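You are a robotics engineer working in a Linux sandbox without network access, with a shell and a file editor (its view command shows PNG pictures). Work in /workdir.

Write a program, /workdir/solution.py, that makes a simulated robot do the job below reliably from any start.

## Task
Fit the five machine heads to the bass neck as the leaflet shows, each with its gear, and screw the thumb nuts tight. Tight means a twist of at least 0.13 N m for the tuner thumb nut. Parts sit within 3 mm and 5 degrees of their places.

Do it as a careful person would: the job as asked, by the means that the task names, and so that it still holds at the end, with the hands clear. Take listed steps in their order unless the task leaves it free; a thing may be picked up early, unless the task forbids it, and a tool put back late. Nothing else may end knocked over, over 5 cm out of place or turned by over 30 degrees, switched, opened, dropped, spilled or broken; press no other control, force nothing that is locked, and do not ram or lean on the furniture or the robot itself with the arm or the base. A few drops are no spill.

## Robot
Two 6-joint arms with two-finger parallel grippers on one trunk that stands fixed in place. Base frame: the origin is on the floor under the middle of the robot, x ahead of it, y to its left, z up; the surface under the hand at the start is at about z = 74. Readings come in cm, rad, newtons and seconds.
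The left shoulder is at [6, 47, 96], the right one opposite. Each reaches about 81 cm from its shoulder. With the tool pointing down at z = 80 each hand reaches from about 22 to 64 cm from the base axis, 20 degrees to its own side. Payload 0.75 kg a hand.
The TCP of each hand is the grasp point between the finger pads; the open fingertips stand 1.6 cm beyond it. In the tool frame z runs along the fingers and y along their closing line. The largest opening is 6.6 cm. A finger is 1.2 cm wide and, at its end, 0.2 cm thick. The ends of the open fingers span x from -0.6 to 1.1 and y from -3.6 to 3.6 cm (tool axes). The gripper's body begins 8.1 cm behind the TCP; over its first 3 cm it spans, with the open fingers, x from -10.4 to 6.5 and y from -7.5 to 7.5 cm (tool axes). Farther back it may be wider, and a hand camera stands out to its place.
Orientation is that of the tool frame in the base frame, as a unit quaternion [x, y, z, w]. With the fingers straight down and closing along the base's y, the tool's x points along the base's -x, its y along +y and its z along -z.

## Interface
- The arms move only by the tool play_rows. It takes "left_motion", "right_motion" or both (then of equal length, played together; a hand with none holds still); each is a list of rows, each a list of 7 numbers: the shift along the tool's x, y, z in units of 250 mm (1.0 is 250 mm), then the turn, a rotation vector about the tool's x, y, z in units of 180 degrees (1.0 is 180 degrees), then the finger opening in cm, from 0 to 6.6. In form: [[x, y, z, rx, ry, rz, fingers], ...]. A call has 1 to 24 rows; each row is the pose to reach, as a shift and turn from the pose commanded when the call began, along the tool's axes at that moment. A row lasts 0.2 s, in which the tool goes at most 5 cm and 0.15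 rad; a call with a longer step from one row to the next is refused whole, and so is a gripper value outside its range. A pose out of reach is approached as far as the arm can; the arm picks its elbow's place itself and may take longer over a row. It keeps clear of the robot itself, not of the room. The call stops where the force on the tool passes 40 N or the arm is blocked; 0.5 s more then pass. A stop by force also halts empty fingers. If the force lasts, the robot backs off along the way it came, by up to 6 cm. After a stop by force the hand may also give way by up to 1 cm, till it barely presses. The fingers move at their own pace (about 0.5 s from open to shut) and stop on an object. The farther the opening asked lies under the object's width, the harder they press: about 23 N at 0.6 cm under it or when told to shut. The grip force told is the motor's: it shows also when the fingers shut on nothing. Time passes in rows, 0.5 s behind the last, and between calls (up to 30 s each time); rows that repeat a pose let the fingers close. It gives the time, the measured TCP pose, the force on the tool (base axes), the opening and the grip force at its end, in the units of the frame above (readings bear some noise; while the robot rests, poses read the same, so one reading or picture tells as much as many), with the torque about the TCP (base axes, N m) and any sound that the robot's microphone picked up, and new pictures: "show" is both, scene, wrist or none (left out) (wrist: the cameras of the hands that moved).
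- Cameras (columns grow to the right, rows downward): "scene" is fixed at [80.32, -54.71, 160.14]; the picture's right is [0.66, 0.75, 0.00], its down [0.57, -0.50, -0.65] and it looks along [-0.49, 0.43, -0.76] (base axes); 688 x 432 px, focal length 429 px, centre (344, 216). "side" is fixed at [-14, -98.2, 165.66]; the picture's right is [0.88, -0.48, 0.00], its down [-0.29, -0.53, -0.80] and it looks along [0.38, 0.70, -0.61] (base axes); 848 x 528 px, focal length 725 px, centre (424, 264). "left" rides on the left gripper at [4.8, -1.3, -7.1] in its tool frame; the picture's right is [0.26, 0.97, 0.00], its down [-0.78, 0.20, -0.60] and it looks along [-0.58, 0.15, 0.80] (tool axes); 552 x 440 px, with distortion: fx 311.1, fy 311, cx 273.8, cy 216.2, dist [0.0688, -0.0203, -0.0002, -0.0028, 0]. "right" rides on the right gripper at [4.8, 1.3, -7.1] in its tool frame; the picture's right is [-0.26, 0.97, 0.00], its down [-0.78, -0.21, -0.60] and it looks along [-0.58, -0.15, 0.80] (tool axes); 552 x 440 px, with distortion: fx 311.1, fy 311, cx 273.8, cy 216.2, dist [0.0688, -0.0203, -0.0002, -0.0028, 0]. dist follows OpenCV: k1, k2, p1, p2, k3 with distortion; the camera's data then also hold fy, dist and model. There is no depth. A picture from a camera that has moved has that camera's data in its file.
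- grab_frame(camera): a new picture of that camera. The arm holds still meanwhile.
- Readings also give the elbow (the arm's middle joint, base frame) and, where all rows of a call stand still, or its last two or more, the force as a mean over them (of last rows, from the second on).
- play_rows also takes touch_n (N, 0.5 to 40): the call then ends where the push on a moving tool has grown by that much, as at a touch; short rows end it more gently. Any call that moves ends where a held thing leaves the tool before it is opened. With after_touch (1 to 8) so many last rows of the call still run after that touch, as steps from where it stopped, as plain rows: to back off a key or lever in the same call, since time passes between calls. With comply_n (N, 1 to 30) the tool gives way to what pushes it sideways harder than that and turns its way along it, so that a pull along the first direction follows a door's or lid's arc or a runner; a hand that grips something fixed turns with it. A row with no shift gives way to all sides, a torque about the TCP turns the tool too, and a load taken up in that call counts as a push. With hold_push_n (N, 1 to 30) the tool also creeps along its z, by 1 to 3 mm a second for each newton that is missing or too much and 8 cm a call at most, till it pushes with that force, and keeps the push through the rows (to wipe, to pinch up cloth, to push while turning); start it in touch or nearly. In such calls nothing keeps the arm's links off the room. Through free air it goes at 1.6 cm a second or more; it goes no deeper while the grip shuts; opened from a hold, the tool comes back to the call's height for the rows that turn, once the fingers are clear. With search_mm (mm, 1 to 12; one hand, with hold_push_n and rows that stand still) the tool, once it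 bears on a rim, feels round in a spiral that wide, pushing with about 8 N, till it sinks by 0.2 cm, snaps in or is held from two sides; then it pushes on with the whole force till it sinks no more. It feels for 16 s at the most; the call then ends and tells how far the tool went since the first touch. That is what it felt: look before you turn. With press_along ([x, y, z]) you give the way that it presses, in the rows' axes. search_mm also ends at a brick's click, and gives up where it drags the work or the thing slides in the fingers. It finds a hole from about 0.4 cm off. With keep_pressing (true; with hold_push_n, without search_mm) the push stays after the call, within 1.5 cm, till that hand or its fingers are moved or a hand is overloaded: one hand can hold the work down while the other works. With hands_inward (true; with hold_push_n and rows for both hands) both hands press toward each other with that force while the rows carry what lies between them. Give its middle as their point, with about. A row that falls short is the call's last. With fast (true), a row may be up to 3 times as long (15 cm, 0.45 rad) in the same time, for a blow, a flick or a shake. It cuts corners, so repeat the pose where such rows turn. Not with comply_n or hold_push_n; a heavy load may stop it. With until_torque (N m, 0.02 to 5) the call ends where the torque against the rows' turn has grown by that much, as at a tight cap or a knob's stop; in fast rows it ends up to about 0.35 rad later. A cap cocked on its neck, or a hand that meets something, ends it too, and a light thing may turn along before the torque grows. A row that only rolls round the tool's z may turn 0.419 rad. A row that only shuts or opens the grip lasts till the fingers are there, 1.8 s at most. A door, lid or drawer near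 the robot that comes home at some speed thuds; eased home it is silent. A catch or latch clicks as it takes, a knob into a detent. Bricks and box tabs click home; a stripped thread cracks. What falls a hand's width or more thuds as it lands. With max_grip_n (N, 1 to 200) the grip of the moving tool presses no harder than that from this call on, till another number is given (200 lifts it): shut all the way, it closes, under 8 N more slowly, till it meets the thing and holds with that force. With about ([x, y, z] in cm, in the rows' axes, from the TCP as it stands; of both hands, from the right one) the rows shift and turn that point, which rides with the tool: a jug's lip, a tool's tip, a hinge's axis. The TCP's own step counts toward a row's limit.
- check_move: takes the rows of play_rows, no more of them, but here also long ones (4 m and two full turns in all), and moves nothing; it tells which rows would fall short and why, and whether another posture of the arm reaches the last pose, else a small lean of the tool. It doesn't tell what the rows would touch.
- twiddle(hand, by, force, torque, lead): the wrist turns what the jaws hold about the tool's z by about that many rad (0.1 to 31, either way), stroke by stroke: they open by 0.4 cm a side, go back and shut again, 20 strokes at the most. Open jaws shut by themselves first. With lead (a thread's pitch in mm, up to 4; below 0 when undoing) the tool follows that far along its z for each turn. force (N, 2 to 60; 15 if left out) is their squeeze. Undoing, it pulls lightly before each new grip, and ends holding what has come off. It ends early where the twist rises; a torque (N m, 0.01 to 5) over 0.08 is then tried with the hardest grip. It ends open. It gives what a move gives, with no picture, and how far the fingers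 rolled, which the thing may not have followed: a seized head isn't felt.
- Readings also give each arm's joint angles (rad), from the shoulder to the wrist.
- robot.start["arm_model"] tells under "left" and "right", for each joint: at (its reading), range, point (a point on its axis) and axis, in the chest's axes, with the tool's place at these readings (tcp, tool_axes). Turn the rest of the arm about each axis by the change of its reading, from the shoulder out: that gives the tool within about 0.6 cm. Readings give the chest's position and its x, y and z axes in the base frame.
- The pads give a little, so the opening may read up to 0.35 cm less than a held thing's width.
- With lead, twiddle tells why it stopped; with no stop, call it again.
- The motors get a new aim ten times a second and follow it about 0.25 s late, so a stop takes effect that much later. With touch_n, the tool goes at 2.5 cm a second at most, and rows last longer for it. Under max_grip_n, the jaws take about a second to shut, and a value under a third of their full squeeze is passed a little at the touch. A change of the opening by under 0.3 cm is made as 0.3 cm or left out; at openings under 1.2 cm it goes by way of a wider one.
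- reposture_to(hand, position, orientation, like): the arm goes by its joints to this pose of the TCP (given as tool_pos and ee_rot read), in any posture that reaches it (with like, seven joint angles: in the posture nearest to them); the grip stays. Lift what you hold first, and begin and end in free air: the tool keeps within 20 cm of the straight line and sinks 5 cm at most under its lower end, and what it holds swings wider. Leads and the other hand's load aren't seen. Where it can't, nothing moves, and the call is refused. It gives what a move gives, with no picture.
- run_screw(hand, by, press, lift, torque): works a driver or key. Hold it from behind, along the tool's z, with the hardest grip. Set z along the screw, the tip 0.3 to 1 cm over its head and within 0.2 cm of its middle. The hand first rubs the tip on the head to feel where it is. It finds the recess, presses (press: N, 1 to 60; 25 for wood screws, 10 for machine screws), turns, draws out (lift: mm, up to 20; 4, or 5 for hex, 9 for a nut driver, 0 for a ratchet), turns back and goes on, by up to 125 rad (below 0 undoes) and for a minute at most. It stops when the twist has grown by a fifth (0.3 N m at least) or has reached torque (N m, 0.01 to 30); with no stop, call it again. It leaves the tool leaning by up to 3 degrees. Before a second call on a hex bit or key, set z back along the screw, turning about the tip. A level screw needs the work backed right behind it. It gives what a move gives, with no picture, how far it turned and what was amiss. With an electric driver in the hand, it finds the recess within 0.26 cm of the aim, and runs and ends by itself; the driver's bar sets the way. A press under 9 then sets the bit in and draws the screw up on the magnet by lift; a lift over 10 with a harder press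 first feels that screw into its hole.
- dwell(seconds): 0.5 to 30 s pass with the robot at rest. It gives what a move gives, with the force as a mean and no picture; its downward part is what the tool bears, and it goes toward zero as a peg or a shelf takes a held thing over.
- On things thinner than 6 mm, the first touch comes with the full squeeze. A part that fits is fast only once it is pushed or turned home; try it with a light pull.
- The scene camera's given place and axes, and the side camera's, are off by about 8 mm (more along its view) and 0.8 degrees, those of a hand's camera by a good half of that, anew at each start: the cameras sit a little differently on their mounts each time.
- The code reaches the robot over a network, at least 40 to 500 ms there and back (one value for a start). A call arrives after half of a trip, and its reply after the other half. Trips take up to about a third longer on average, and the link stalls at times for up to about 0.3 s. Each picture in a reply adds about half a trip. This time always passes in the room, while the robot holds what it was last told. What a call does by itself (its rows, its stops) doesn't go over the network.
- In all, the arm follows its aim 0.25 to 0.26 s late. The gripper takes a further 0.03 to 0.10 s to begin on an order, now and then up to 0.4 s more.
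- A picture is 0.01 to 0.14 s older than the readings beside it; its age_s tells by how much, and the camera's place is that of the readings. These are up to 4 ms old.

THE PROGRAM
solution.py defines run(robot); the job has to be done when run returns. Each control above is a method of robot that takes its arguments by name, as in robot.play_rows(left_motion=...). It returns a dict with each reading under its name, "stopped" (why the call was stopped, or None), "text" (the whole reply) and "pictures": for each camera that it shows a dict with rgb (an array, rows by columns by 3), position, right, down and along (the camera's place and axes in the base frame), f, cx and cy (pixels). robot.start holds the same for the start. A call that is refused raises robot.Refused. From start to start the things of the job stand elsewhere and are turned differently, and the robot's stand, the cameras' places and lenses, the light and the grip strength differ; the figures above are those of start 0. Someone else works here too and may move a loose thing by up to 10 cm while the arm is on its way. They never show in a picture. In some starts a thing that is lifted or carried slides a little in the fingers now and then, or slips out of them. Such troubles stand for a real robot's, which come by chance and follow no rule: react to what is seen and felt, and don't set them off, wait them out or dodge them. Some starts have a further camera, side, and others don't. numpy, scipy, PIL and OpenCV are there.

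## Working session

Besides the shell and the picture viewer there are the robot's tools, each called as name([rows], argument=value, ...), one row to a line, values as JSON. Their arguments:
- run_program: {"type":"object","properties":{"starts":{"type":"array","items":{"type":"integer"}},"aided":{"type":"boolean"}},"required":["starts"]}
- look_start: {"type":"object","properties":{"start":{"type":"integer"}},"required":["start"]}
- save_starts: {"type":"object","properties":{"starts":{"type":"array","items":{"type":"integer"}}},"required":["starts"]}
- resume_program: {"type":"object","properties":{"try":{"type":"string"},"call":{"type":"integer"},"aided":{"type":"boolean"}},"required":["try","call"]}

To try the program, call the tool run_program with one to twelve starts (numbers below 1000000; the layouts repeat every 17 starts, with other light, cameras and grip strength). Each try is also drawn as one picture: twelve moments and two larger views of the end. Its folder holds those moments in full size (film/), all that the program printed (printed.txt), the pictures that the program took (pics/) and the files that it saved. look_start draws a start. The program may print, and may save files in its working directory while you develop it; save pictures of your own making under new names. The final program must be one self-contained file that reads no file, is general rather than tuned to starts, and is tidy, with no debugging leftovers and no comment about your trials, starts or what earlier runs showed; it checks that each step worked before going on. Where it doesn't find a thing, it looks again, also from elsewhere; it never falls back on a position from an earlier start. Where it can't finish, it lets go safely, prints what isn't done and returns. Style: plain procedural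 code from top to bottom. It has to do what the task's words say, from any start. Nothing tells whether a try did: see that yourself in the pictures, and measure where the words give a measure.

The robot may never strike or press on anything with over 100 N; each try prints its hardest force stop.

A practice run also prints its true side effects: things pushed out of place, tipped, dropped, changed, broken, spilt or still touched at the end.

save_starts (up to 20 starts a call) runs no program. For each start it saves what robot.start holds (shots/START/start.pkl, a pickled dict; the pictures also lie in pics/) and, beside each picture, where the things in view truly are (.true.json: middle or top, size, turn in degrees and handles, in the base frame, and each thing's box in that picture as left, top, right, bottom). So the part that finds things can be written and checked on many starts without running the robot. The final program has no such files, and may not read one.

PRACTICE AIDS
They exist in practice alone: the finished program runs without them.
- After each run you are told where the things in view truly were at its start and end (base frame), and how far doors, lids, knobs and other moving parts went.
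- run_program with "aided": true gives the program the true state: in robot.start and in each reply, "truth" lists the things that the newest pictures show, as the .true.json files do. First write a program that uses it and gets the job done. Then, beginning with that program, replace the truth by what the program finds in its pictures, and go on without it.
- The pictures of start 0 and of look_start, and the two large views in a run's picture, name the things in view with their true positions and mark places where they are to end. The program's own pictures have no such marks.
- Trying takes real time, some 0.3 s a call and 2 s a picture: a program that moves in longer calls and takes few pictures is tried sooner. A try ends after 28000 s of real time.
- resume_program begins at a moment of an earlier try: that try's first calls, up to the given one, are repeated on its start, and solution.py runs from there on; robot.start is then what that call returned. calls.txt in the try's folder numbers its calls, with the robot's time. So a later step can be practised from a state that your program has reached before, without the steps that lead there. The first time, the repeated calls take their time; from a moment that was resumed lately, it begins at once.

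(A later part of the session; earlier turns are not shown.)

```bash
cd /workdir; cat src/80_job.py src/55_find.py
```

```text
# ---------------------------------------------------------------- the job

# Height over the headstock at which each part ends, and at which the fingers bring it.
HEAD.level, HEAD.release, HEAD.insert = 0.0, 0.0, insert_head
GEAR.level, GEAR.release, GEAR.insert = 0.17, 1.0, insert_gear
NUT.level, NUT.release, NUT.insert = 0.87, 1.36, insert_nut


def seat_pose(shape, seat, height):
    base = shifted(SEATS[seat], job.neck) if shape is HEAD else pose(p=[*fitted(HEAD, seat).T[:2, 3], NECK_TOP])
    return shifted(base, height * UP)


def sits(part, seat, height):
    """Whether a part is on this seat, and at most this much higher than it is to end."""
    goal = seat_pose(part.shape, seat, part.shape.level)
    off = middle_of(part) - apply(goal, part.shape.middle)
    square = gap(part.T, goal)[1] < 0.12 if part.shape is HEAD else abs(part.T[2, 2]) > 0.95
    return square and norm(off[:2]) < 0.45 and -0.4 < off[2] < height


def take_as_fitted(part, seat):
    goal = seat_pose(part.shape, seat, part.shape.level)
    yaw = turn_of(inv(goal) @ part.T)[2]
    part.T = pose(goal[:3, :3] @ rot_z(yaw), [*part.T[:2, 3], goal[2, 3]]) if part.shape is HEAD else goal
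    part.seat = seat


def check_seat(part, seat, hand, height):
    """Look from two sides, or more if that leaves a doubt, whether a part is on its seat, at most this much too high."""
    shape, goal, views = part.shape, seat_pose(part.shape, seat, part.shape.level), []
    tilt = 0.05 if shape is HEAD else 0.02
    for _ in range(3):
        views = look(hand, apply(goal, shape.middle), 16 if shape is HEAD else 13, 2, earlier=views)
        T, quality = refit(part, views, [0.3, 0.3, 0.5, tilt, tilt, tilt], (10, 8, 6, 4, 3, 2), shifted(goal, 0.25 * UP))
        [keep(v, 'seat', H=T, shape=shape.look) for v in views[-2:]]; print('SEAT', shape.name, seat, (T - goal)[:3, 3].round(2), np.degrees(turn_of(inv(goal) @ T)).round(1), 'q %.2f' % quality)  # DEV
        if quality > 0.45 and (shape is not GEAR or shows_brass(views, goal)):
            part.T = T
            if sits(part, seat, height):
                return True
    return False


def shows_brass(views, T):
    """Whether any picture shows brass without glare where a gear would be at this pose."""
    pixels = [likeness(view, "matt brass")[silhouette(view, M @ T, GEAR) > hidden(view)] for view, M in on_board(views)]
    return any(like.sum() > 0.12 * len(like) for like in pixels)


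def lay_aside(hand):
    """Put the held part down on the mat: as it can rest there if the hand can manage that, or else as it hangs."""
    arm, part = job.arm[hand], job.arm[hand].part
    try:
        lift(hand, pose(p=NECK_TOP * UP), part.shape.release + part.shape.rise)
    except Trouble:
        withdraw(hand)
    bearing = np.arctan2(*(arm.read[:3, 3] - shoulder(hand))[1::-1])
    hanging = [axes_for(lean, bearing, bearing + roll) @ arm.hold[:3, :3] for lean in (0.1, 0.45) for roll in (-1, 0, 1)]
    for rests, height in [(part.shape.rests, 0.2), (hanging, 0.2), (hanging, 1.5)]:
        places = shifted(resting_places(part, rests), height * UP)
        costs, poses = easiest(part.shape, [(hand, actual_grasp(hand))], places, obstacles(), 3)
        if np.isfinite(costs).any():
            break
    else:
        raise Trouble("there is no place to lay the %s down" % part.shape.name)
    travel(hand, shifted(poses[costs.argmin(), 0], 3 * UP) @ inv(arm.hold))
    try:
        lower(hand, poses[costs.argmin(), 0], 0.0, 0, 0.4)
    finally:
        let_go(hand)


def free_hands():
    """After a mishap: lay down what a hand still holds, look for what it has lost, and draw the hands back."""
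    for hand, arm in job.arm.items():
        if arm.part and arm.opening == 0 and set_fingers(hand, 0) > arm.part.shape.thinnest:
            lay_aside(hand)
        lost, arm.part = arm.part, None
        below = np.array([*apply(tool(hand), TIP)[:2], MAT_TOP + 2])
        forget([lost])
        if room(tool(hand)[None], gripper_points(arm.width), obstacles())[0] < 1:
            set_fingers(hand, min(max(arm.opening, arm.width + 1), WIDE))
            withdraw(hand)
        if lost:
            list_parts(look(hand, below, 25, 3), lost.shape, below[:2] - 13, below[:2] + 13)


def recover(trouble):
    print("Trying again:", trouble)
    for _ in range(5):
        try:
            return free_hands()
        except Trouble as further:
            print("And then:", further)
    raise Trouble("the hands can't be freed")


def clear_headstock():
    """Move the nuts away that the fitted machine heads would put out of reach."""
    heads = [solid for seat in SEATS for solid in placed(seat, HEAD.solids)]
    for nut in loose(NUT):
        if distance(heads, middle_of(nut), 9) < 9:
            now, later = (pick_costs(nut, all_choices(NUT), FURNITURE + more)[0].min() for more in ([], heads))
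            print('CLEAR?', middle_of(nut).round(1), now, later)  # DEV
            if later >= max(now + 0.3, 1.2):
                try:
                    inspect(nut)
                    step = plan(nut, None)
                    pick(nut, step)
                    put_down(step.hand, step.end)
                except Trouble as trouble:
                    recover(trouble)


def bring(part, seat):
    """Take a loose part to a seat, by way of the mat if it needs another grasp."""
    shape = part.shape
    for _ in range(5):
        inspect(part)
        for free in range(len(SEATS)):
            if not fitted(shape, free) and sits(part, free, 0.25 if shape is not NUT else 0.75):
                return take_as_fitted(part, free)
        step = plan(part, seat_pose(shape, seat, shape.release))
        print('PLAN', job.robot.n, 't%.0f' % job.reply['clock'], shape.name, seat, step.hand, step.grasp.name, np.degrees(np.arcsin(step.grasp.T[2, 0] if step.grasp.name != 'post' else 0)).round(), step.start[:3, 3].round(1), 'tilt', np.degrees(np.arccos(step.start[2, 2].clip(-1, 1))).round(), step.end[:3, 3].round(1), step.cost.round(2), 'q %.2f' % part.quality)  # DEV
        pick(part, step)
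        if step.last:
            shape.insert(step.hand, step.end, seat)
            if not check_seat(part, seat, step.hand, 0.25 if shape is HEAD else 0.75):
                raise Trouble("the %s doesn't sit right" % shape.name)
            return take_as_fitted(part, seat)
        put_down(step.hand, step.end)


def urgency(part, seat):
    """Near parts come first and those that gave trouble last, but one that is in the way on the seat before all."""
    return -1 if norm(middle_of(part) - SEATS[seat][:3, 3]) < 3 else norm(middle_of(part) - HEADSTOCK) + 15 * part.tries


def fit_part(shape, seat):
    """Get one part onto a seat."""
    for _ in range(14):
        if all(part.tries > 2 for part in loose(shape)):
            survey([shape])
        if loose(shape):
            part = min(loose(shape), key=lambda p: urgency(p, seat))
            try:
                bring(part, seat)
            except Trouble as trouble:
                part.tries += 1
                recover(trouble)
        if fitted(shape, seat):
            return
    raise Trouble("a %s can't be fitted" % shape.name)


def fit_nut(seat):
    """Get a nut onto a stud and screw it tight."""
    for _ in range(5):
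        if not fitted(NUT, seat):
            fit_part(NUT, seat)
        nut = fitted(NUT, seat)
        try:
            if check_seat(nut, seat, tighten(nut, seat), 0.28):
                return take_as_fitted(nut, seat)
        except Trouble as trouble:
            recover(trouble)
        if not check_seat(nut, seat, nearer_hand(middle_of(nut)), 0.75):
            nut.seat = None
    raise Trouble("a thumb nut can't be screwed tight")


def begin(robot):
    job.robot, job.random = robot, np.random.default_rng(0)
    job.parts, job.failed, job.tight, job.surveys, job.neck = [], [], set(), 0, np.zeros(3)
    job.arm = {hand: SimpleNamespace(calibration=np.r_[np.zeros(12), 46.0, -14.0, np.zeros(4)], views=[], casts=[np.zeros(3)],
                                     opening=WIDE, way=np.zeros(6), bias=np.zeros(6), part=None, hold=None,
                                     information=np.diag(CALIBRATION_SPREAD ** -2.0)) for hand in SIDE}
    note(robot.start)
    for arm in job.arm.values():
        arm.aim = arm.read


def get_ready():
    """Calibrate both arms on the board and list the parts."""
    for hand in 2 * list(SIDE):
        if not job.arm[hand].views:
            park(OTHER[hand])
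            if find_board(hand):
                calibrate_arm(hand)
    if not all(arm.views for arm in job.arm.values()):
        raise Trouble("the cameras don't find the headstock")
    survey([HEAD, GEAR, NUT])
    for a in job.arm.values(): a.views = a.views[:1]  # DEV
    [print(p.shape.name, middle_of(p).round(1), round(p.quality, 2)) for p in job.parts]  # DEV


def assemble():
    clear_headstock()
    for shape in (HEAD, GEAR):
        for seat in range(len(SEATS)):
            if not fitted(shape, seat):
                fit_part(shape, seat)
        checkpoint(shape.look)  # DEV
    for seat in range(len(SEATS)):
        fit_nut(seat)
        job.tight.add(seat)
        checkpoint('nut%d' % seat)  # DEV


def run(robot):
    begin(robot)
    try:
        get_ready()
        checkpoint('over')  # DEV
        assemble()
    except (Trouble, robot.Refused) as trouble:
        print("Giving up:", trouble)
    for step in (free_hands, lambda: park("left"), lambda: park("right")):
        try:
            step()
        except (Trouble, robot.Refused) as trouble:
            print("While clearing the hands:", trouble)
    for seat in range(len(SEATS)):
        missing = [shape.name for shape in (HEAD, GEAR, NUT) if not fitted(shape, seat)]
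        if seat not in job.tight:
            print("Not done at hole %d: %s" % (seat + 1, "no " + ", ".join(missing) if missing else "the thumb nut isn't tight"))
    if len(job.tight) == len(SEATS):
        print("All five machine heads are on, each with its gear and a tight thumb nut.")
# ---------------------------------------------------------------- finding the parts

SEARCHED = (-20.2, -53), (19, 72)   # the bench from its near edge to the leaflet
WOOD_CUTS = {z: (distance(WOOD, np.stack(np.meshgrid(np.arange(-10, 20, 0.2), np.arange(-55, 55, 0.2), [z]), -1)[:, :, 0]) < 0.1)
             .astype(np.float32) for z in (77.8, 78.6, 79.1)}


def behind_wood(eye, points):
    """1 for each point that the neck or a rack hides from the eye."""
    behind = np.zeros(points.shape[:2], np.float32)
    for z, cut in WOOD_CUTS.items():
        share = (z - points[..., 2:]) / np.maximum(eye[2] - points[..., 2:], 0.1)
        crossing = (points + share * (eye - points))[..., :2]
        behind = np.maximum(behind, sample(cut, (crossing + [10, 55]) / 0.2) * (share[..., 0] > 0))
    return behind


def evidence(views, look, points, blur):
    """How much the pictures agree that each point has this look."""
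    flat = points.reshape(len(points), -1, 3)
    total, count = np.zeros(flat.shape[:2], np.float32), np.zeros(flat.shape[:2], np.float32)
    for view in views:
        local = apply(inv(camera(view)), flat)
        pixels = project(view, local)
        seen = (in_frame(view, pixels) & (local[..., 2] > 4)) * (1 - sample(hidden(view).astype(np.float32), pixels))
        seen *= 1 - behind_wood(camera(view)[:3, 3], flat)
        like = cv2.GaussianBlur(likeness(view, look), (0, 0), blur * view.K[0, 0] / max(np.median(local[..., 2]), 10))
        total += seen * np.log(sample(like, pixels) + 0.08)
        count += seen
    return (np.exp(total / np.maximum(count, 0.01)) - 0.08).reshape(points.shape[:-1]) * (count > 0.5).reshape(points.shape[:-1])


def rivals(shape):
    """The known parts that leave no room for another of this shape: its like, and those that were seen clearly."""
    return [part for part in job.parts if part.shape is shape or part.seat is not None or part.quality > 0.65]


def candidates(views, shape, low, high):
    """Places in a stretch of the bench where such a part may lie, the likeliest first."""
    cell, low, high = 0.3, np.maximum(low, SEARCHED[0]), np.minimum(high, SEARCHED[1])
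    xs, ys, zs = np.arange(low[0], high[0], cell), np.arange(low[1], high[1], cell), np.arange(74.5, 80.6, 0.7)
    points = np.stack(np.meshgrid(xs, ys, zs, indexing="ij"), -1)
    height = distance(FURNITURE, points)
    field = evidence(views, shape.look, points, 0.15) * (height > 0.25) * (height < shape.size / 2)
    field *= (distance(solids_of(rivals(shape)), points, 1.0) > 0.6).all(2, keepdims=True)
    top = ndimage.gaussian_filter(field.max(2), shape.size / 4 / cell) - ndimage.gaussian_filter(field.max(2), shape.size * 0.7 / cell)
    peaks = np.argwhere((top == ndimage.maximum_filter(top, int(0.7 * shape.size / cell))) & (top > 0.06))
    levels = ndimage.gaussian_filter(field, [shape.size / 4 / cell] * 2 + [0.5]).argmax(2)
    return [points[i, j, levels[i, j]] for i, j in sorted(peaks, key=lambda p: -top[tuple(p)])]


def cover(views, shape, T):
    """How much of the part's silhouette has its look, and by how many pixels that outweighs the rest."""
    like = np.concatenate([likeness(view, shape.look)[silhouette(view, M @ T, shape) > hidden(view)] for view, M in views])
    return like.sum() / max(len(like), 1), (2 * like - 1).sum()


def guesses(views, shape, near, count):
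    """Rough poses that put the part's core where the pictures show its look."""
    cell, half = 0.25, 32
    steps = np.arange(-half, half + 1) * cell
    field = evidence(views, shape.look, near + np.stack(np.meshgrid(steps, steps, steps, indexing="ij"), -1), 0.2).ravel()
    strides = np.array([len(steps) ** 2, len(steps), 1])
    reach = np.arange(-4, 5) * (2 if shape is HEAD else 1)
    shifts = corners(reach, reach, reach[1:-1] * 1.5).astype(int)
    cores = np.round((shape.core - shape.middle) @ np.swapaxes(shape.turns, 1, 2) / cell).astype(int)
    starts, moves = ((cores + half) @ strides).astype(np.int32), (shifts @ strides).astype(np.int32)
    lows = (shape.turns[:, 2] @ (np.vstack(shape.pieces)[::3] - shape.middle).T).min(1)
    scores = np.stack([field[starts + m].mean(1) for m in moves], 1)
    scores[near[2] + shifts[:, 2] * cell + lows[:, None] < TABLE_TOP - 0.5] = 0
    found = []
    for k in np.argsort(-scores.max(1))[:count]:
        R = shape.turns[k]
        found.append(pose(R, near + shifts[scores[k].argmax()] * cell - R @ shape.middle))
    return found


def standing(shape, near):
    """The pose of a gear or nut that stands level on whatever is under this place."""
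    pegs = [T for T in shape.usual if norm((T[:3, 3] - near)[:2]) < 1]
    line = near * [1, 1, 0] + np.arange(TABLE_TOP, near[2] + 0.3, 0.05)[:, None] * UP
    return pegs[0] if pegs else pose(p=near * [1, 1, 0] + line[distance(BENCH + WOOD, line) < 0.01, 2].max(initial=TABLE_TOP) * UP)


def locate(views, shape, near, likely=()):
    """The pose of the part that lies near a place, and how well it fits (0 to 1). Standing level is preferred."""
    views = [v for v in views if in_frame(v, project(v, apply(inv(camera(v)), near)), 20)]
    sights, starts, best = on_board(views), [], (None, 0.0, -np.inf)
    if not views:
        return best[:2]
    rough = sorted(guesses(views, shape, near, 120), key=lambda T: -cover(sights, shape, T)[1])
    for T in [T for T in [*likely, *shape.usual] if norm(apply(T, shape.middle) - near) < shape.size] + rough:
        if len(starts) < (8 if shape is HEAD else 4) and all(gap(T, other)[1] > 0.5 for other, _, _ in starts):
            starts.append((T, shape.doubt, 0.0))
    if shape is not HEAD:
        starts.append((standing(shape, near), [1, 1, 0.02, 1e-3, 1e-3, 1e-3], 0.3))
    for T, spread, favour in starts:
        T, share = fit(shape, sights, T, spread, [10, 8, 6, 4, 3, 2])
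        like, area = cover(sights, shape, T)
        if area * (0.5 + share) + favour * abs(area) > best[2]:
            best = T, min(share, like), area * (0.5 + share) + favour * abs(area)
    return best[:2]


def shows_hole(views, T, z):
    """Above zero if the pictures show a hole in the nut's end at z, below zero if they show none."""
    vote = 0.0
    for view, M in on_board(views):
        facing = -unit(apply(M @ T, [0, 0, z])) @ (M @ T)[:3, 2] * np.sign(z - NUT.middle[2])
        bright = view.rgb.mean(2, dtype=np.float32) + 3
        inner, outer = (np.median(sample(bright, project(view, apply(M @ T, circle(r, 16, z)))[None])) for r in (0.12, 0.52))
        vote += max(facing - 0.2, 0) * (0.82 - inner / outer)
    return vote


def right_way_up(views, shape, T):
    """A gear has no top; a nut has its hole at the lower end."""
    over = turned(np.eye(4), [np.pi, 0, 0], shape.middle)
    T = T @ over if T[2, 2] < 0 and shape is not HEAD else T
    return T @ over if shape is NUT and shows_hole(views, T, 1.1) > shows_hole(views, T, 0) else T


def middle_of(part):
    return apply(part.T, part.shape.middle)


def nearer_hand(place):
    return min(SIDE, key=lambda hand: norm((shoulder(hand) - job.arm[hand].calibration[12:15] - place)[:2]))


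def overlaps(shape, T, parts):
    return np.mean(distance(solids_of(parts), apply(T, shape.core)) < 0.35) > 0.15


def plausible(part, T):
    """Whether a part can be at this pose: on the bench, resting on something, and not inside anything."""
    core, others = apply(T, part.shape.core), part_solids(part)
    gaps = distance(GROUND + others, apply(T, np.vstack(part.shape.pieces)))
    return gaps.min() < 0.7 and np.mean(distance(BENCH + WOOD, core) < -0.25) < 0.35 and SEARCHED[0][0] < core[:, 0].mean() < SEARCHED[1][0]


def loose(shape):
    return [part for part in job.parts if part.shape is shape and part.seat is None]


def forget(parts):
    job.parts = [part for part in job.parts if all(part is not gone for gone in parts)]


def list_parts(views, shape, low, high):
    """Add the parts of this shape that the pictures show in a stretch of the bench; of too many, the clearest stay."""
    tried = []
    for _ in range(2):
        places = [p for p in candidates(views, shape, low, high) if all(norm(p - old) > 0.5 for old in tried)][:12]
        tried += places
        for T, quality in sorted([locate(views, shape, p) for p in places], key=lambda found: -found[1]):
            quality += 0.15 * (quality > 0 and any(gap(T, usual)[0] < 0.5 for usual in shape.usual))
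            part = SimpleNamespace(shape=shape, T=T, quality=quality, seat=None, tries=0, flats=0, worked=[])
            if quality > shape.faint and not overlaps(shape, T, rivals(shape)) and plausible(part, T):
                job.parts.append(part)
    wanted = len(SEATS) - sum(part.shape is shape and part.seat is not None for part in job.parts)
    forget(sorted(loose(shape), key=lambda part: -part.quality)[wanted + (shape is HEAD):])


def survey(shapes):
    """Look over the whole bench, each time from other places, and list the loose parts of these shapes anew."""
    views, again = [], job.surveys > 0
    job.surveys += 1
    for x, y in [(-10, 4), (-10, -12), (-10, -28), (10, -28), (10, -12), (10, 4),
                 (10, 21), (-10, 20), (-10, 37), (-10, 54), (8, 56), (9, 39)]:
        target = np.array([x, y, MAT_TOP + 1]) + again * job.random.uniform(-4, 4, 3) * [1, 1, 0]
        try:
            views += look(nearer_hand(target), target, 30, 1, 0.7 if again else 0.45)
        except Trouble as trouble:
            print("Skipped a view:", trouble)
    [keep(v, 'survey') for v in views]  # DEV
    for shape in shapes:
        forget(loose(shape))
        list_parts(views, shape, *SEARCHED)


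def inspect(part):
    """Take a close look at a loose part and at the heads around it. If it isn't there, it is struck off the list."""
    shape, near = part.shape, middle_of(part)
    views = look(nearer_hand(near), near, 19 if shape is HEAD else 14, 3)
    T, part.quality = locate(views, shape, near, [part.T])
    alike = [other for other in job.parts if other.shape is shape and other is not part]
    [keep(v, 'inspect', shape=shape.look, **({} if T is None else {'H': T})) for v in views]  # DEV
    if part.quality < shape.clear or not plausible(part, T) or overlaps(shape, T, [other for other in alike if other.seat is not None]):
        forget([part])
        list_parts(views, shape, near[:2] - 11, near[:2] + 11)
        raise Trouble("no %s lies where one was seen" % shape.name)
    part.T = right_way_up(views, shape, T)
    forget([other for other in alike if overlaps(shape, other.T, [part])])
    if shape is HEAD:
        list_parts(views, HEAD, near[:2] - 9, near[:2] + 9)


def past_others(view, part):
    """The view with those parts blanked out that may stand in front of this one."""
    mask, M = hidden(view), inv(camera(view))
    for other in job.parts:
        if other is not part and middle_of(other)[2] > middle_of(part)[2] - 0.2 and norm(middle_of(other) - middle_of(part)) < 12:
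            mask = mask | cv2.dilate(silhouette(view, M @ other.T, other.shape), np.ones((9, 9), np.uint8))
    return SimpleNamespace(**{**vars(view), "maps": {**view.maps, "hidden": mask}})


def refit(part, views, spread, reaches=(6, 4, 3, 2), start=None):
    """The part's pose as these pictures have it, and whether they show it at all. The spread is in the board's axes."""
    sights = on_board([past_others(view, part) for view in views])
    T = part.T if start is None else start
    T, share = fit(part.shape, sights, T, spread, reaches, pose(p=apply(T, part.shape.middle)))
    return T, min(share, cover(sights, part.shape, T)[0])
```

```bash
cd /workdir; cat src/40_holes.py src/45_survey.py; cat dev/lib.py dev/build.py dev/tools.py; cat exp/full.py exp/e22.py; ls dev exp runs
```

```text
# ---------------------------------------------------------------- the board and the calibration

PIN = np.array([0.0, 1.9, 0.0])
# Seats of a machine head, its paddle along the seat's x: the far side of the headstock comes first.
SEATS = [pose(rot_z(a), [x, y, NECK_TOP]) for x, y, a in
         [(6.1, 17.4, 0), (6.1, 11.6, 0), (1.9, 9.6, np.pi), (1.9, 15.4, np.pi), (1.9, 21.2, np.pi)]]
RACK_SEATS = [pose(rot_z(np.pi), [x, y, RACK_TOP]) for x, y in
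              [(-4.0, 41.8), (-4.0, 49.0), (12.0, 34.6), (12.0, 41.8), (12.0, 49.0)]]
HOLES = np.array([apply(T, p) for T in SEATS + RACK_SEATS for p in (np.zeros(3), PIN)])
HOLE_RADII = np.array([0.747, 0.252] * 5 + [0.782, 0.317] * 5)
HEADSTOCK = HOLES[:10].mean(0)
# Expected size of: the joints' offsets, the camera's shift and turn on its mount, the board's place,
# and the shift of the racks against the neck.
CALIBRATION_SPREAD = np.array([0.1, 0.02, 0.02, 0.06, 0.06, 0.04, 0.6, 0.6, 0.6, 0.009, 0.009, 0.009, 300, 300, 1, 0.15, 0.15, 0.05])


def dark_spots(view):
    """Pixel place and radius of each round dark spot on a bright ground."""
    green = cv2.GaussianBlur(view.rgb[..., 1].astype(np.float32), (0, 0), 0.6)
    ground = cv2.morphologyEx(green, cv2.MORPH_CLOSE, np.ones((51, 51), np.uint8))
    spots = []
    for share in (0.72, 0.55):
        dark = ((green < share * ground) & (ground > 100)).astype(np.uint8)
        for contour in cv2.findContours(dark, cv2.RETR_LIST, cv2.CHAIN_APPROX_NONE)[0]:
            if len(contour) < 7:
                continue
            middle, (short, long), _ = cv2.fitEllipse(contour)
            if 0.35 * long < short and long < 60 and abs(cv2.contourArea(contour) / (np.pi * short * long / 4) - 1) < 0.1:
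                if all(norm(np.subtract(middle, s[:2])) > 3 for s in spots):
                    spots.append((*middle, long / 2 + 0.5))
    return np.array(spots).reshape(-1, 3)


def hole_middle(view, C, k, near):
    """The pixel of hole k's middle, from its rim about the pixel near; None if the rim isn't whole."""
    local = apply(inv(C), HOLES[k] + np.vstack([circle(HOLE_RADII[k], 32), np.zeros(3)]))
    pixels = project(view, local)
    rim, middle = pixels[:-1], pixels[-1]
    along = np.roll(rim, 1, 0) - np.roll(rim, -1, 0)
    out = unit(np.stack([along[:, 1], -along[:, 0]], 1))
    out *= np.sign(((rim - middle) * out).sum(1))[:, None]
    bright = view.maps.setdefault("bright", view.rgb[..., :2].mean(2, dtype=np.float32))
    shift, steps = near - rim.mean(0), np.arange(-3.5, 3.6, 0.25)
    for _ in range(2):
        line = sample(bright, (rim + shift)[:, None] + steps[:, None] * out[:, None])
        rise, at = line[:, 8:] - line[:, :-8], steps[4:-4]
        top = rise.max(1)
        w = np.maximum(rise - top[:, None] / 2, 0) * (abs(at - at[rise.argmax(1)][:, None]) < 1.6) + 1e-9
        offset, A = (w * at).sum(1) / w.sum(1), np.c_[out, np.ones(32)]
        good = (top > 10) & in_frame(view, rim + shift)
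        if good.sum() < 28:
            return None
        fit = np.linalg.lstsq(A[good], offset[good], rcond=None)[0]
        shift += fit[:2]
    return middle + shift if (A @ fit - offset)[good].std() < 0.4 and abs(fit[2]) < 1.3 else None


def match_holes(view, reach, enough):
    """Tell which dark spots are which holes, if the board lies within reach of where it is thought."""
    C, spots = camera(view), dark_spots(view)
    if len(spots) < enough:
        return None
    places = on_level(view, C, spots[:, :2], NECK_TOP - 0.2)
    radii = spots[:, 2] * apply(inv(C), places)[:, 2] / view.K[0, 0]
    alike = abs(np.log(np.maximum(radii, 0.01)[:, None] / HOLE_RADII)) < 0.45
    tries = []
    for i, k in zip(*np.nonzero(alike & (HOLE_RADII > 0.5))):
        shift = (places[i] - HOLES[k]) * [1, 1, 0]
        for angle in (0, -0.06, 0.06) if reach > 1 else (0,):
            if norm(shift) < reach:
                moved = apply(turned(pose(p=-shift), [0, 0, angle], HOLES[k]), places)
                miss = norm(moved[:, None, :2] - HOLES[:, :2], axis=2) + 9 * ~alike
                tries.append((np.maximum(1 - (miss.min(0) / 0.8) ** 2, 0).sum(), shift, miss))
    if not tries:
        return None
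    score, shift, miss = max(tries, key=lambda t: t[0])
    rival = max([t[0] for t in tries if norm(t[1] - shift) > 1.5], default=0)
    if score < 0.75 * enough or score < rival + 1:
        return None
    middles = {k: hole_middle(view, shifted(C, -shift), k, spots[miss[:, k].argmin(), :2])
               for k in np.nonzero(miss.min(0) < 0.8)[0]}
    view.holes = {k: p for k, p in middles.items() if p is not None}
    return shift if len(view.holes) >= enough - 1 else None


def hole_misses(view, calibration):
    k = np.array(list(view.holes))
    seen = project(view, apply(inv(camera(view, calibration)), HOLES[k] + (k >= 10)[:, None] * calibration[15:18]))
    return (seen - np.array(list(view.holes.values()))).ravel()


def calibrate(hand, view):
    """Use the holes in this picture, if there are any, to improve the arm's calibration."""
    arm = job.arm[hand]
    n = len(arm.views)
    shift = match_holes(view, 40 if n == 0 else 3.5 if n < 5 else 1.0, 7 if n == 0 else 5 if n < 5 else 3)
    if shift is None:
        return False
    start = arm.calibration.copy()
    if n == 0:
        start[12:15] += shift
    views = arm.views + [view]

    def misses(c):
        return np.concatenate([hole_misses(v, c) for v in views])

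    rough = solve(misses, start, CALIBRATION_SPREAD, 10.0, 4)[0] if n < 6 else start
    calibration, information = solve(misses, rough, CALIBRATION_SPREAD, 0.4, 3)
    if np.median(abs(hole_misses(view, calibration))) > 1.5:
        return False
    arm.views, arm.calibration, arm.information = views, calibration, information
    if not job.arm[OTHER[hand]].views:
        job.arm[OTHER[hand]].calibration[12:15] = calibration[12:15]
    return True


def axes_for(lean, toward, roll):
    """Axes whose z points down, leaning toward a bearing, and whose x points away from the bearing roll."""
    return turn(lean * np.array([np.sin(toward), -np.cos(toward), 0])) @ rot_z(roll) @ DOWN


LOOKING = 4.2   # the least opening that leaves the camera a free view between the fingers
BEARINGS = np.arange(-180, 180, 20) * np.pi / 180
CAMERA_AXES = np.array([axes_for(lean, toward, roll) for lean in (0.15, 0.4, 0.65, 0.85)
                        for toward in BEARINGS[::1 if lean > 0.5 else 2] for roll in BEARINGS])


def viewpoints(hand, target, distance_, steepest):
    """Tool poses from which the hand's camera has a free view of the target."""
    R = CAMERA_AXES[-CAMERA_AXES[:, 2, 2] > np.cos(steepest)]
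    C = np.tile(np.eye(4), (len(R), 1, 1))
    C[:, :3, :3], C[:, :3, 3] = R, target - R @ (distance_ * unit([0, -0.12, 1]))
    T = C @ inv(mount(hand))
    sight = target + unit(C[:, None, :3, 3] - target) * np.arange(1.5, 9)[:, None]
    T = T[(slack(joints_for(hand, T)) > 0.1) & (distance(FURNITURE, sight, 1).min(1) > 0.6)]
    return T[room(T, gripper_points(max(job.arm[hand].width, LOOKING))[::2], obstacles()) > 1.8]


def look(hand, target, distance_, count=1, steepest=0.9, earlier=()):
    """The earlier pictures of the target and so many more, all from well different directions."""
    park(OTHER[hand])
    arm, views = job.arm[hand], list(earlier)
    for farther in (1, 1.2, 1.5, 1.9):
        choices = viewpoints(hand, target, distance_ * farther, steepest)
        if len(choices) > 15:
            break
    if not len(choices):
        raise Trouble("the %s hand's camera can't get a view" % hand)
    joints, directions = joints_for(hand, choices), unit((choices @ mount(hand))[:, :3, 3] - target)
    for _ in range(count):
        apart = np.min([np.ones(len(choices))] + [norm(directions - unit(camera(view)[:3, 3] - target), axis=1) for view in views], 0)
        travel(hand, choices[np.argmax(apart - 0.1 * abs(joints - arm.q).max(1) + 0.3 * np.minimum(slack(joints), 0.4))])
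        views.append(snap(hand, max(arm.opening, LOOKING)))
    return views


def find_board(hand):
    """Look about until the holes of the headstock are found, first where the other hand has seen them."""
    s, views = SIDE[hand], []
    for _ in range(4 if job.arm[OTHER[hand]].views else 0):
        views = look(hand, HEADSTOCK, 25, 1, 0.7, views)
        if calibrate(hand, views[-1]):
            return True
    for x, y in [(51, 3), (51, 3 + 10 * s), (51, 3 - 10 * s), (60, 0), (42, 0), (55, -20), (55, 25)]:
        for roll, distance_ in ((0.5 * s, 30), (1.0 * s, 25)):
            R = axes_for(0.05, roll, roll)
            q = inverse(hand, pose(R, [x, y, NECK_TOP] - R @ apply(MOUNT[hand], [0, 0, distance_])))
            if slack(q) > -0.1:
                follow(hand, thinned(hand, joint_way(job.arm[hand].q, q)))
                if calibrate(hand, snap(hand)):
                    return True
    return False


def calibrate_arm(hand, count=10):
    """Take the pictures of the holes that teach the most about the arm."""
    arm = job.arm[hand]
    random, choices, lessons = np.random.default_rng(0), [], []
    targets = [(HEADSTOCK, d) for d in (15, 17, 19, 22, 26)] + [(HOLES[10:14].mean(0), 20), (HOLES[14:].mean(0), 22)]
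    for target, distance_ in targets[:7 if hand == "left" else 5]:
        poses = viewpoints(hand, target, distance_, 0.7)
        poses = poses[room(poses, gripper_points(WIDE)[::3], [CLUTTER]) > 2.5] if len(poses) else poses
        choices += list(random.permutation(poses)[:18])
    for T in choices:
        view = SimpleNamespace(**{**vars(arm.views[0]), "q": joints_for(hand, T), "maps": {}})
        pixels = project(view, apply(inv(camera(view)), HOLES))
        free = (pixels[:, 1] < 140) | (abs(pixels[:, 0] - view.K[0, 2]) < 0.45 * pixels[:, 1])
        view.holes = {k: pixels[k] for k in np.nonzero(in_frame(view, pixels, 15) & free)[0]}
        J = np.stack([hole_misses(view, arm.calibration + 1e-5 * e) / 1e-5 for e in np.eye(18)], 1) \
            if len(view.holes) > 5 else np.zeros((1, 18))
        lessons.append(J.T @ J / 0.5 ** 2)
    for _ in range(min(3 * count, len(choices))):
        if len(arm.views) >= count:
            return
        ways = abs(joints_for(hand, np.array(choices)) - arm.q).max(1)
        gains = np.linalg.slogdet(arm.information + np.array(lessons))[1] - np.linalg.slogdet(arm.information)[1]
        k = np.argmax(gains / (1 + ways * (3 if len(arm.views) < 3 else 0.5)))
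        lessons.pop(k)
        try:
            travel(hand, choices.pop(k))
        except Trouble:
            continue
        calibrate(hand, snap(hand))
    raise Trouble("the %s arm can't be calibrated" % hand)


LOG=[]
import sys,glob,pickle,time; sys.path.insert(0,'/workdir/dev')
for _f in sorted(glob.glob('/workdir/src/*.py')): exec(compile(open(_f).read(),_f,'exec'))
if 'begin' not in globals(): exec(open('/workdir/dev/init.py').read())
from sheet import sheet
from plot import plot
np.set_printoptions(suppress=True,precision=3,linewidth=200)
exec(open('/workdir/dev/rect.py').read())
exec(open('/workdir/dev/mock.py').read())
import json
def truth(st):
    """things in the board frame, from the saved start of the same layout"""
    T={}
    for f in glob.glob('/workdir/shots/%d/pics/*.true.json'%(st%17)):
        for t in json.load(open(f))['things']: T[(t['name'],tuple(t['centre']))]=t
    B=[(43.1,-17.5),(43.1,-12.5),(48.1,-17.5),(48.1,-22.5),(48.1,-7.5),(38.1,-12.5),(48.1,-17.5),(53.1,-12.5),(48.1,-17.5),(48.1,-12.5),(48.1,-7.5),(48.1,-17.5),(58.1,-17.5),(43.1,-2.5),(48.1,-12.5),(48.1,-17.5),(43.1,-7.5)][st%17]
    out={'machine head':[],'tuner gear':[],'tuner thumb nut':[]}
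    for (n,c),t in T.items():
        if n in out: out[n].append((np.array(c)-[*B,0],t['tilt'],t['yaw']))
    return dict(metal=out['machine head'],brass=out['tuner gear'],black=out['tuner thumb nut']),B

def load(run):
    d=pickle.load(open(glob.glob('/workdir/runs/%s*/log.pkl'%run)[0],'rb')); job.arm=d['arm']; job.parts=[]
    for e in d['log']:
        if 'view' in e and e['view'].rgb.ndim<3: e['view'].rgb=cv2.imdecode(e['view'].rgb,1)
    return d['log']
SH={'metal':HEAD,'brass':GEAR,'black':NUT}
class _U(pickle.Unpickler):
    def persistent_load(s, i): return SH[i]
def load_cp(path):
    vars(job).update(_U(open(glob.glob('/workdir/runs/'+path)[0],'rb')).load()['job'])
def pic_views(run,lo=1,hi=9999):
    out=[]
    for f in sorted(glob.glob('/workdir/runs/%s/pics/*.json'%run)):
        b=f.split('/')[-1][:-5]
        if 'true' in b: continue
        n,h=b.split('_')[:2]
        if h not in SIDE or not lo<=int(n)<=hi: continue
        j=json.load(open(f)); j=j.get('camera',j)
        C=pose(Rotation.from_matrix(np.stack([j[k] for k in ('right','down','along')],1)).as_matrix(),j['position'])
        q=inverse(h,C@inv(MOUNT[h])); rgb=cv2.imread(f[:-5]+'.png')[...,::-1].copy()
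        out.append(SimpleNamespace(n=int(n),hand=h,q=q,width=6.6,K=np.array([[j['f'],0,j['cx']],[0,j['fy'],j['cy']],[0,0,1]]),dist=np.array(j['dist'],float),rgb=rgb,maps={},gains=np.ones(3,np.float32),other=(np.array([0.,0,1.5,0,1.5,0]),6.6)))
    return out
def survey_views(run):
    d=_U(open("/workdir/runs/%s/cp_over.pkl"%run,"rb")).load(); vars(job).update(d["job"])
    V=[e['view'] for e in load(run) if e['tag']=='survey'][:12]; vars(job).update(d["job"])
    if V: return V
    return survey_views_old(run)
def survey_views_old(run,count=12,upto=None):
    """the last pictures before the first checkpoint, with that checkpoint loaded"""
    d=_U(open('/workdir/runs/%s/cp_over.pkl'%run,'rb')).load(); vars(job).update(d['job'])
    V=pic_views(run,1,140); k=[i for i in range(1,len(V)) if V[i].hand=='left' and V[i-1].hand=='right'][0]
    nr=sum(nearer_hand(np.array([x,y,76.3]))=='right' for x,y in [(-10, 4), (-10, -12), (-10, -28), (10, -28), (10, -12), (10, 4),(10, 21), (-10, 20)])
    V=V[k-nr:k-nr+12]
    for v in V:
        v.gains=np.exp(-np.median(job.arm[v.hand].casts[-15:],0)).astype(np.float32)
        s=SIDE[OTHER[v.hand]]; v.other=(inverse(OTHER[v.hand],pose(rot_z(s*0.3)@DOWN,[27,-s*42,100])),6.6)
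    return V
def marked(v,t,sc=0.7):
    im=v.rgb.copy()
    for k,col in (('metal',(0,255,255)),('brass',(255,0,255)),('black',(0,255,0))):
        for p,_,_ in t[k]:
            l=apply(inv(camera(v)),p)
            if l[2]>3: cv2.circle(im,tuple(project(v,l).astype(int).tolist()),22,col,1)
    return cv2.resize(im,None,fx=sc,fy=sc,interpolation=cv2.INTER_AREA)
import sys,glob
parts=[open(f).read() for f in sorted(glob.glob('/workdir/src/*.py'))]
txt=''.join(parts)
if len(sys.argv)>1:
    if 'def begin(' not in txt: txt+=open('/workdir/dev/init.py').read()
    txt+='\n'+open('/workdir/dev/tools.py').read()
    for f in sys.argv[1:]: txt+='\n'+open(f).read()
open('/workdir/solution.py','w').write(txt.rstrip()+'\n')
compile(txt,'solution.py','exec')
# ---- development helpers
import pickle as _pk, time as _time, os as _os
np.set_printoptions(suppress=True, precision=3, linewidth=200)
class Counted:
    def __init__(self, robot, n=0):
        self.r, self.n, self.start, self.Refused = robot, n, robot.start, robot.Refused
    def __getattr__(self, name):
        f = getattr(self.r, name)
        def g(**kw):
            self.n += 1
            r = f(**kw)
            if r.get('stopped') or 'out of reach' in r['text']:
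                print('  !', self.n, name, ' | '.join(l for l in r['text'].split('\n') if not any(l.startswith(p) for p in ('clock','left_','right_','chest')))[:300])
            return r
        return g
LOG = []
def keep(view, tag='', **kw):
    small = SimpleNamespace(**{**vars(view), 'maps': {}, 'rgb': cv2.imencode('.jpg', view.rgb, [1, 95, cv2.IMWRITE_JPEG_SAMPLING_FACTOR, cv2.IMWRITE_JPEG_SAMPLING_FACTOR_444])[1]})
    LOG.append(dict(tag=tag, view=small, parts=[(p.shape.look, p.T, p.seat) for p in job.parts], C=camera(view), n=job.robot.n, tools={h: tool(h) for h in SIDE}, q={h: job.arm[h].q for h in SIDE},
                    widths={h: job.arm[h].width for h in SIDE}, **kw))
    return view
def _strip():
    for a in job.arm.values():
        for v in a.views: v.maps = {}
    for e in LOG:
        if 'view' in e: e['view'].maps = {}
_out = open('out.txt', 'w')
_print = print
def print(*a, **k):
    _print(*a, **k, file=_out); _out.flush()
    if a and str(a[0]).startswith(('Giving', 'Not done', 'All five', 'While')): _print(*a)
class _P(_pk.Pickler):
    def persistent_id(s, o):
        for sh in (HEAD, GEAR, NUT):
            if o is sh: return sh.look
class _U(_pk.Unpickler):
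    def persistent_load(s, i): return dict(metal=HEAD, brass=GEAR, black=NUT)[i]
def save():
    _strip()
    arms = {h: SimpleNamespace(**{**vars(a), 'part': None}) for h, a in job.arm.items()}
    _pk.dump(dict(log=LOG, arm=arms), open('log.pkl', 'wb'))
def checkpoint(name):
    _strip()
    d = {k: v for k, v in vars(job).items() if k not in ('robot', 'reply')}
    with open('cp_%s.pkl' % name, 'wb') as f: _P(f).dump(dict(job=d, n=job.robot.n))
    print('checkpoint', name, 'call', job.robot.n, 'clock', job.reply['clock'])
def restore(robot, path):
    d = _U(open(path, 'rb')).load()
    vars(job).update(d['job'])
    job.robot = Counted(robot, d['n'])
    for p in job.parts: p.shape = dict(metal=HEAD, brass=GEAR, black=NUT)[p.shape.look]
    note(robot.start)
    for p in job.parts: vars(p).setdefault('flats', 0); vars(p).setdefault('worked', [])
    if not hasattr(job, 'neck'): job.neck, job.tight = np.zeros(3), set()
def guarded(f):
    import traceback
    def run(robot):
        try: f(robot)
        except Exception as e:
            print(traceback.format_exc()); _print('FAILED', repr(e))
        finally: save()
    return run
def tell(hand, tag='', goal=None):
    a = job.arm[hand]; T = tool(hand)
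    s = '' if goal is None else ' miss %s %s' % ((T[:3, 3] - goal[:3, 3]).round(2), np.degrees(turn_of(T[:3, :3] @ goal[:3, :3].T)).round(1))
    print('%d t%.0f %s %s at %s F %s M %s w %.2f g %.0f%s %s' % (job.robot.n, job.reply['clock'], hand[0], tag, T[:3, 3].round(2), a.force, a.moment, a.width, job.reply[hand + '_grip_force'], s, job.reply['stopped'] or ''))
def said():
    t=job.reply['text']; return ' | '.join(l for l in t.split('\n') if not any(l.startswith(p) for p in ('clock','left_','right_','chest','left joints','right joints')))
_run = run
@guarded
def run(robot):
    _run(Counted(robot))
    print('END', job.robot.n, job.reply['clock'], 'cpu', _time.process_time())
@guarded
def run(robot):
    restore(robot,'/workdir/runs/030_start5/cp_brass.pkl'); forget(loose(GEAR))
    for shape in (HEAD,GEAR):
        for p in job.parts:
            if p.shape is shape and p.seat is not None: take_as_fitted(p,p.seat)
    fit_nut(0)
    print('END', job.robot.n, job.reply['clock'])
dev:
Hs.pkl
arm.py
ba.pkl
ba.py
ba2.py
base0.py
build.py
cal13.pkl
feas.py
fit0.py
headfit.pkl
init.py
kin0.py
kin1.py
lib.py
mock.py
par.sh
plot.py
rect.py
sheet.py
show.py
sub.py
sum.sh
t1.py
t2.py
t3.py
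t_colours.py
t_firm.py
t_fr.py
t_fr2.py
t_fr3.py
t_fr4.py
t_hold.py
t_ins.py
t_inspect.py
t_mock.py
t_pegs.py
t_rehold.py
t_seat.py
t_survey.py
tools.py
vis0.py

exp:
e1.py
e10.py
e11.py
e12.py
e13.py
e14.py
e15.py
e16.py
e17.py
e18.py
e19.py
e2.py
e20.py
e21.py
e22.py
e3.py
e4.py
e5.py
e6.py
e7.py
e8.py
e9.py
full.py
heads.py

runs:
002_start1
003_start0
004_start0
005_start0
006_start0
006_start1
006_start2
006_start3
007_start0
007_start13
007_start3
008_start3
008_start9
009_start3
010_start9
011_start9
012_start9
013_start9
014_start9
015_start9
016_start9
017_start9
018_start9
019_start9
020_start9
021_start9
022_start0
022_start10
022_start12
022_start3
023_start0
023_start10
023_start12
023_start3
024_start10
024_start12
024_start15
025_start12
026_start15
027_start5
028_start15
029_start0
029_start5
029_start9
030_start0
030_start5
030_start9
031_start22
031_start9
032_start5
033_start5
034_start5
035_start5
036_start5
037_start5
038_start5
039_start5
040_start5
041_start5
042_start0
042_start1
042_start10
042_start14
042_start15
042_start2
042_start3
042_start5
042_start6
042_start7
042_start8
042_start9
043_start11
043_start13
043_start3
043_start4
044_start0
044_start13
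044_start16
044_start5
045_start1
045_start10
045_start11
045_start14
045_start15
045_start2
045_start3
045_start4
045_start6
045_start7
045_start8
045_start9
```

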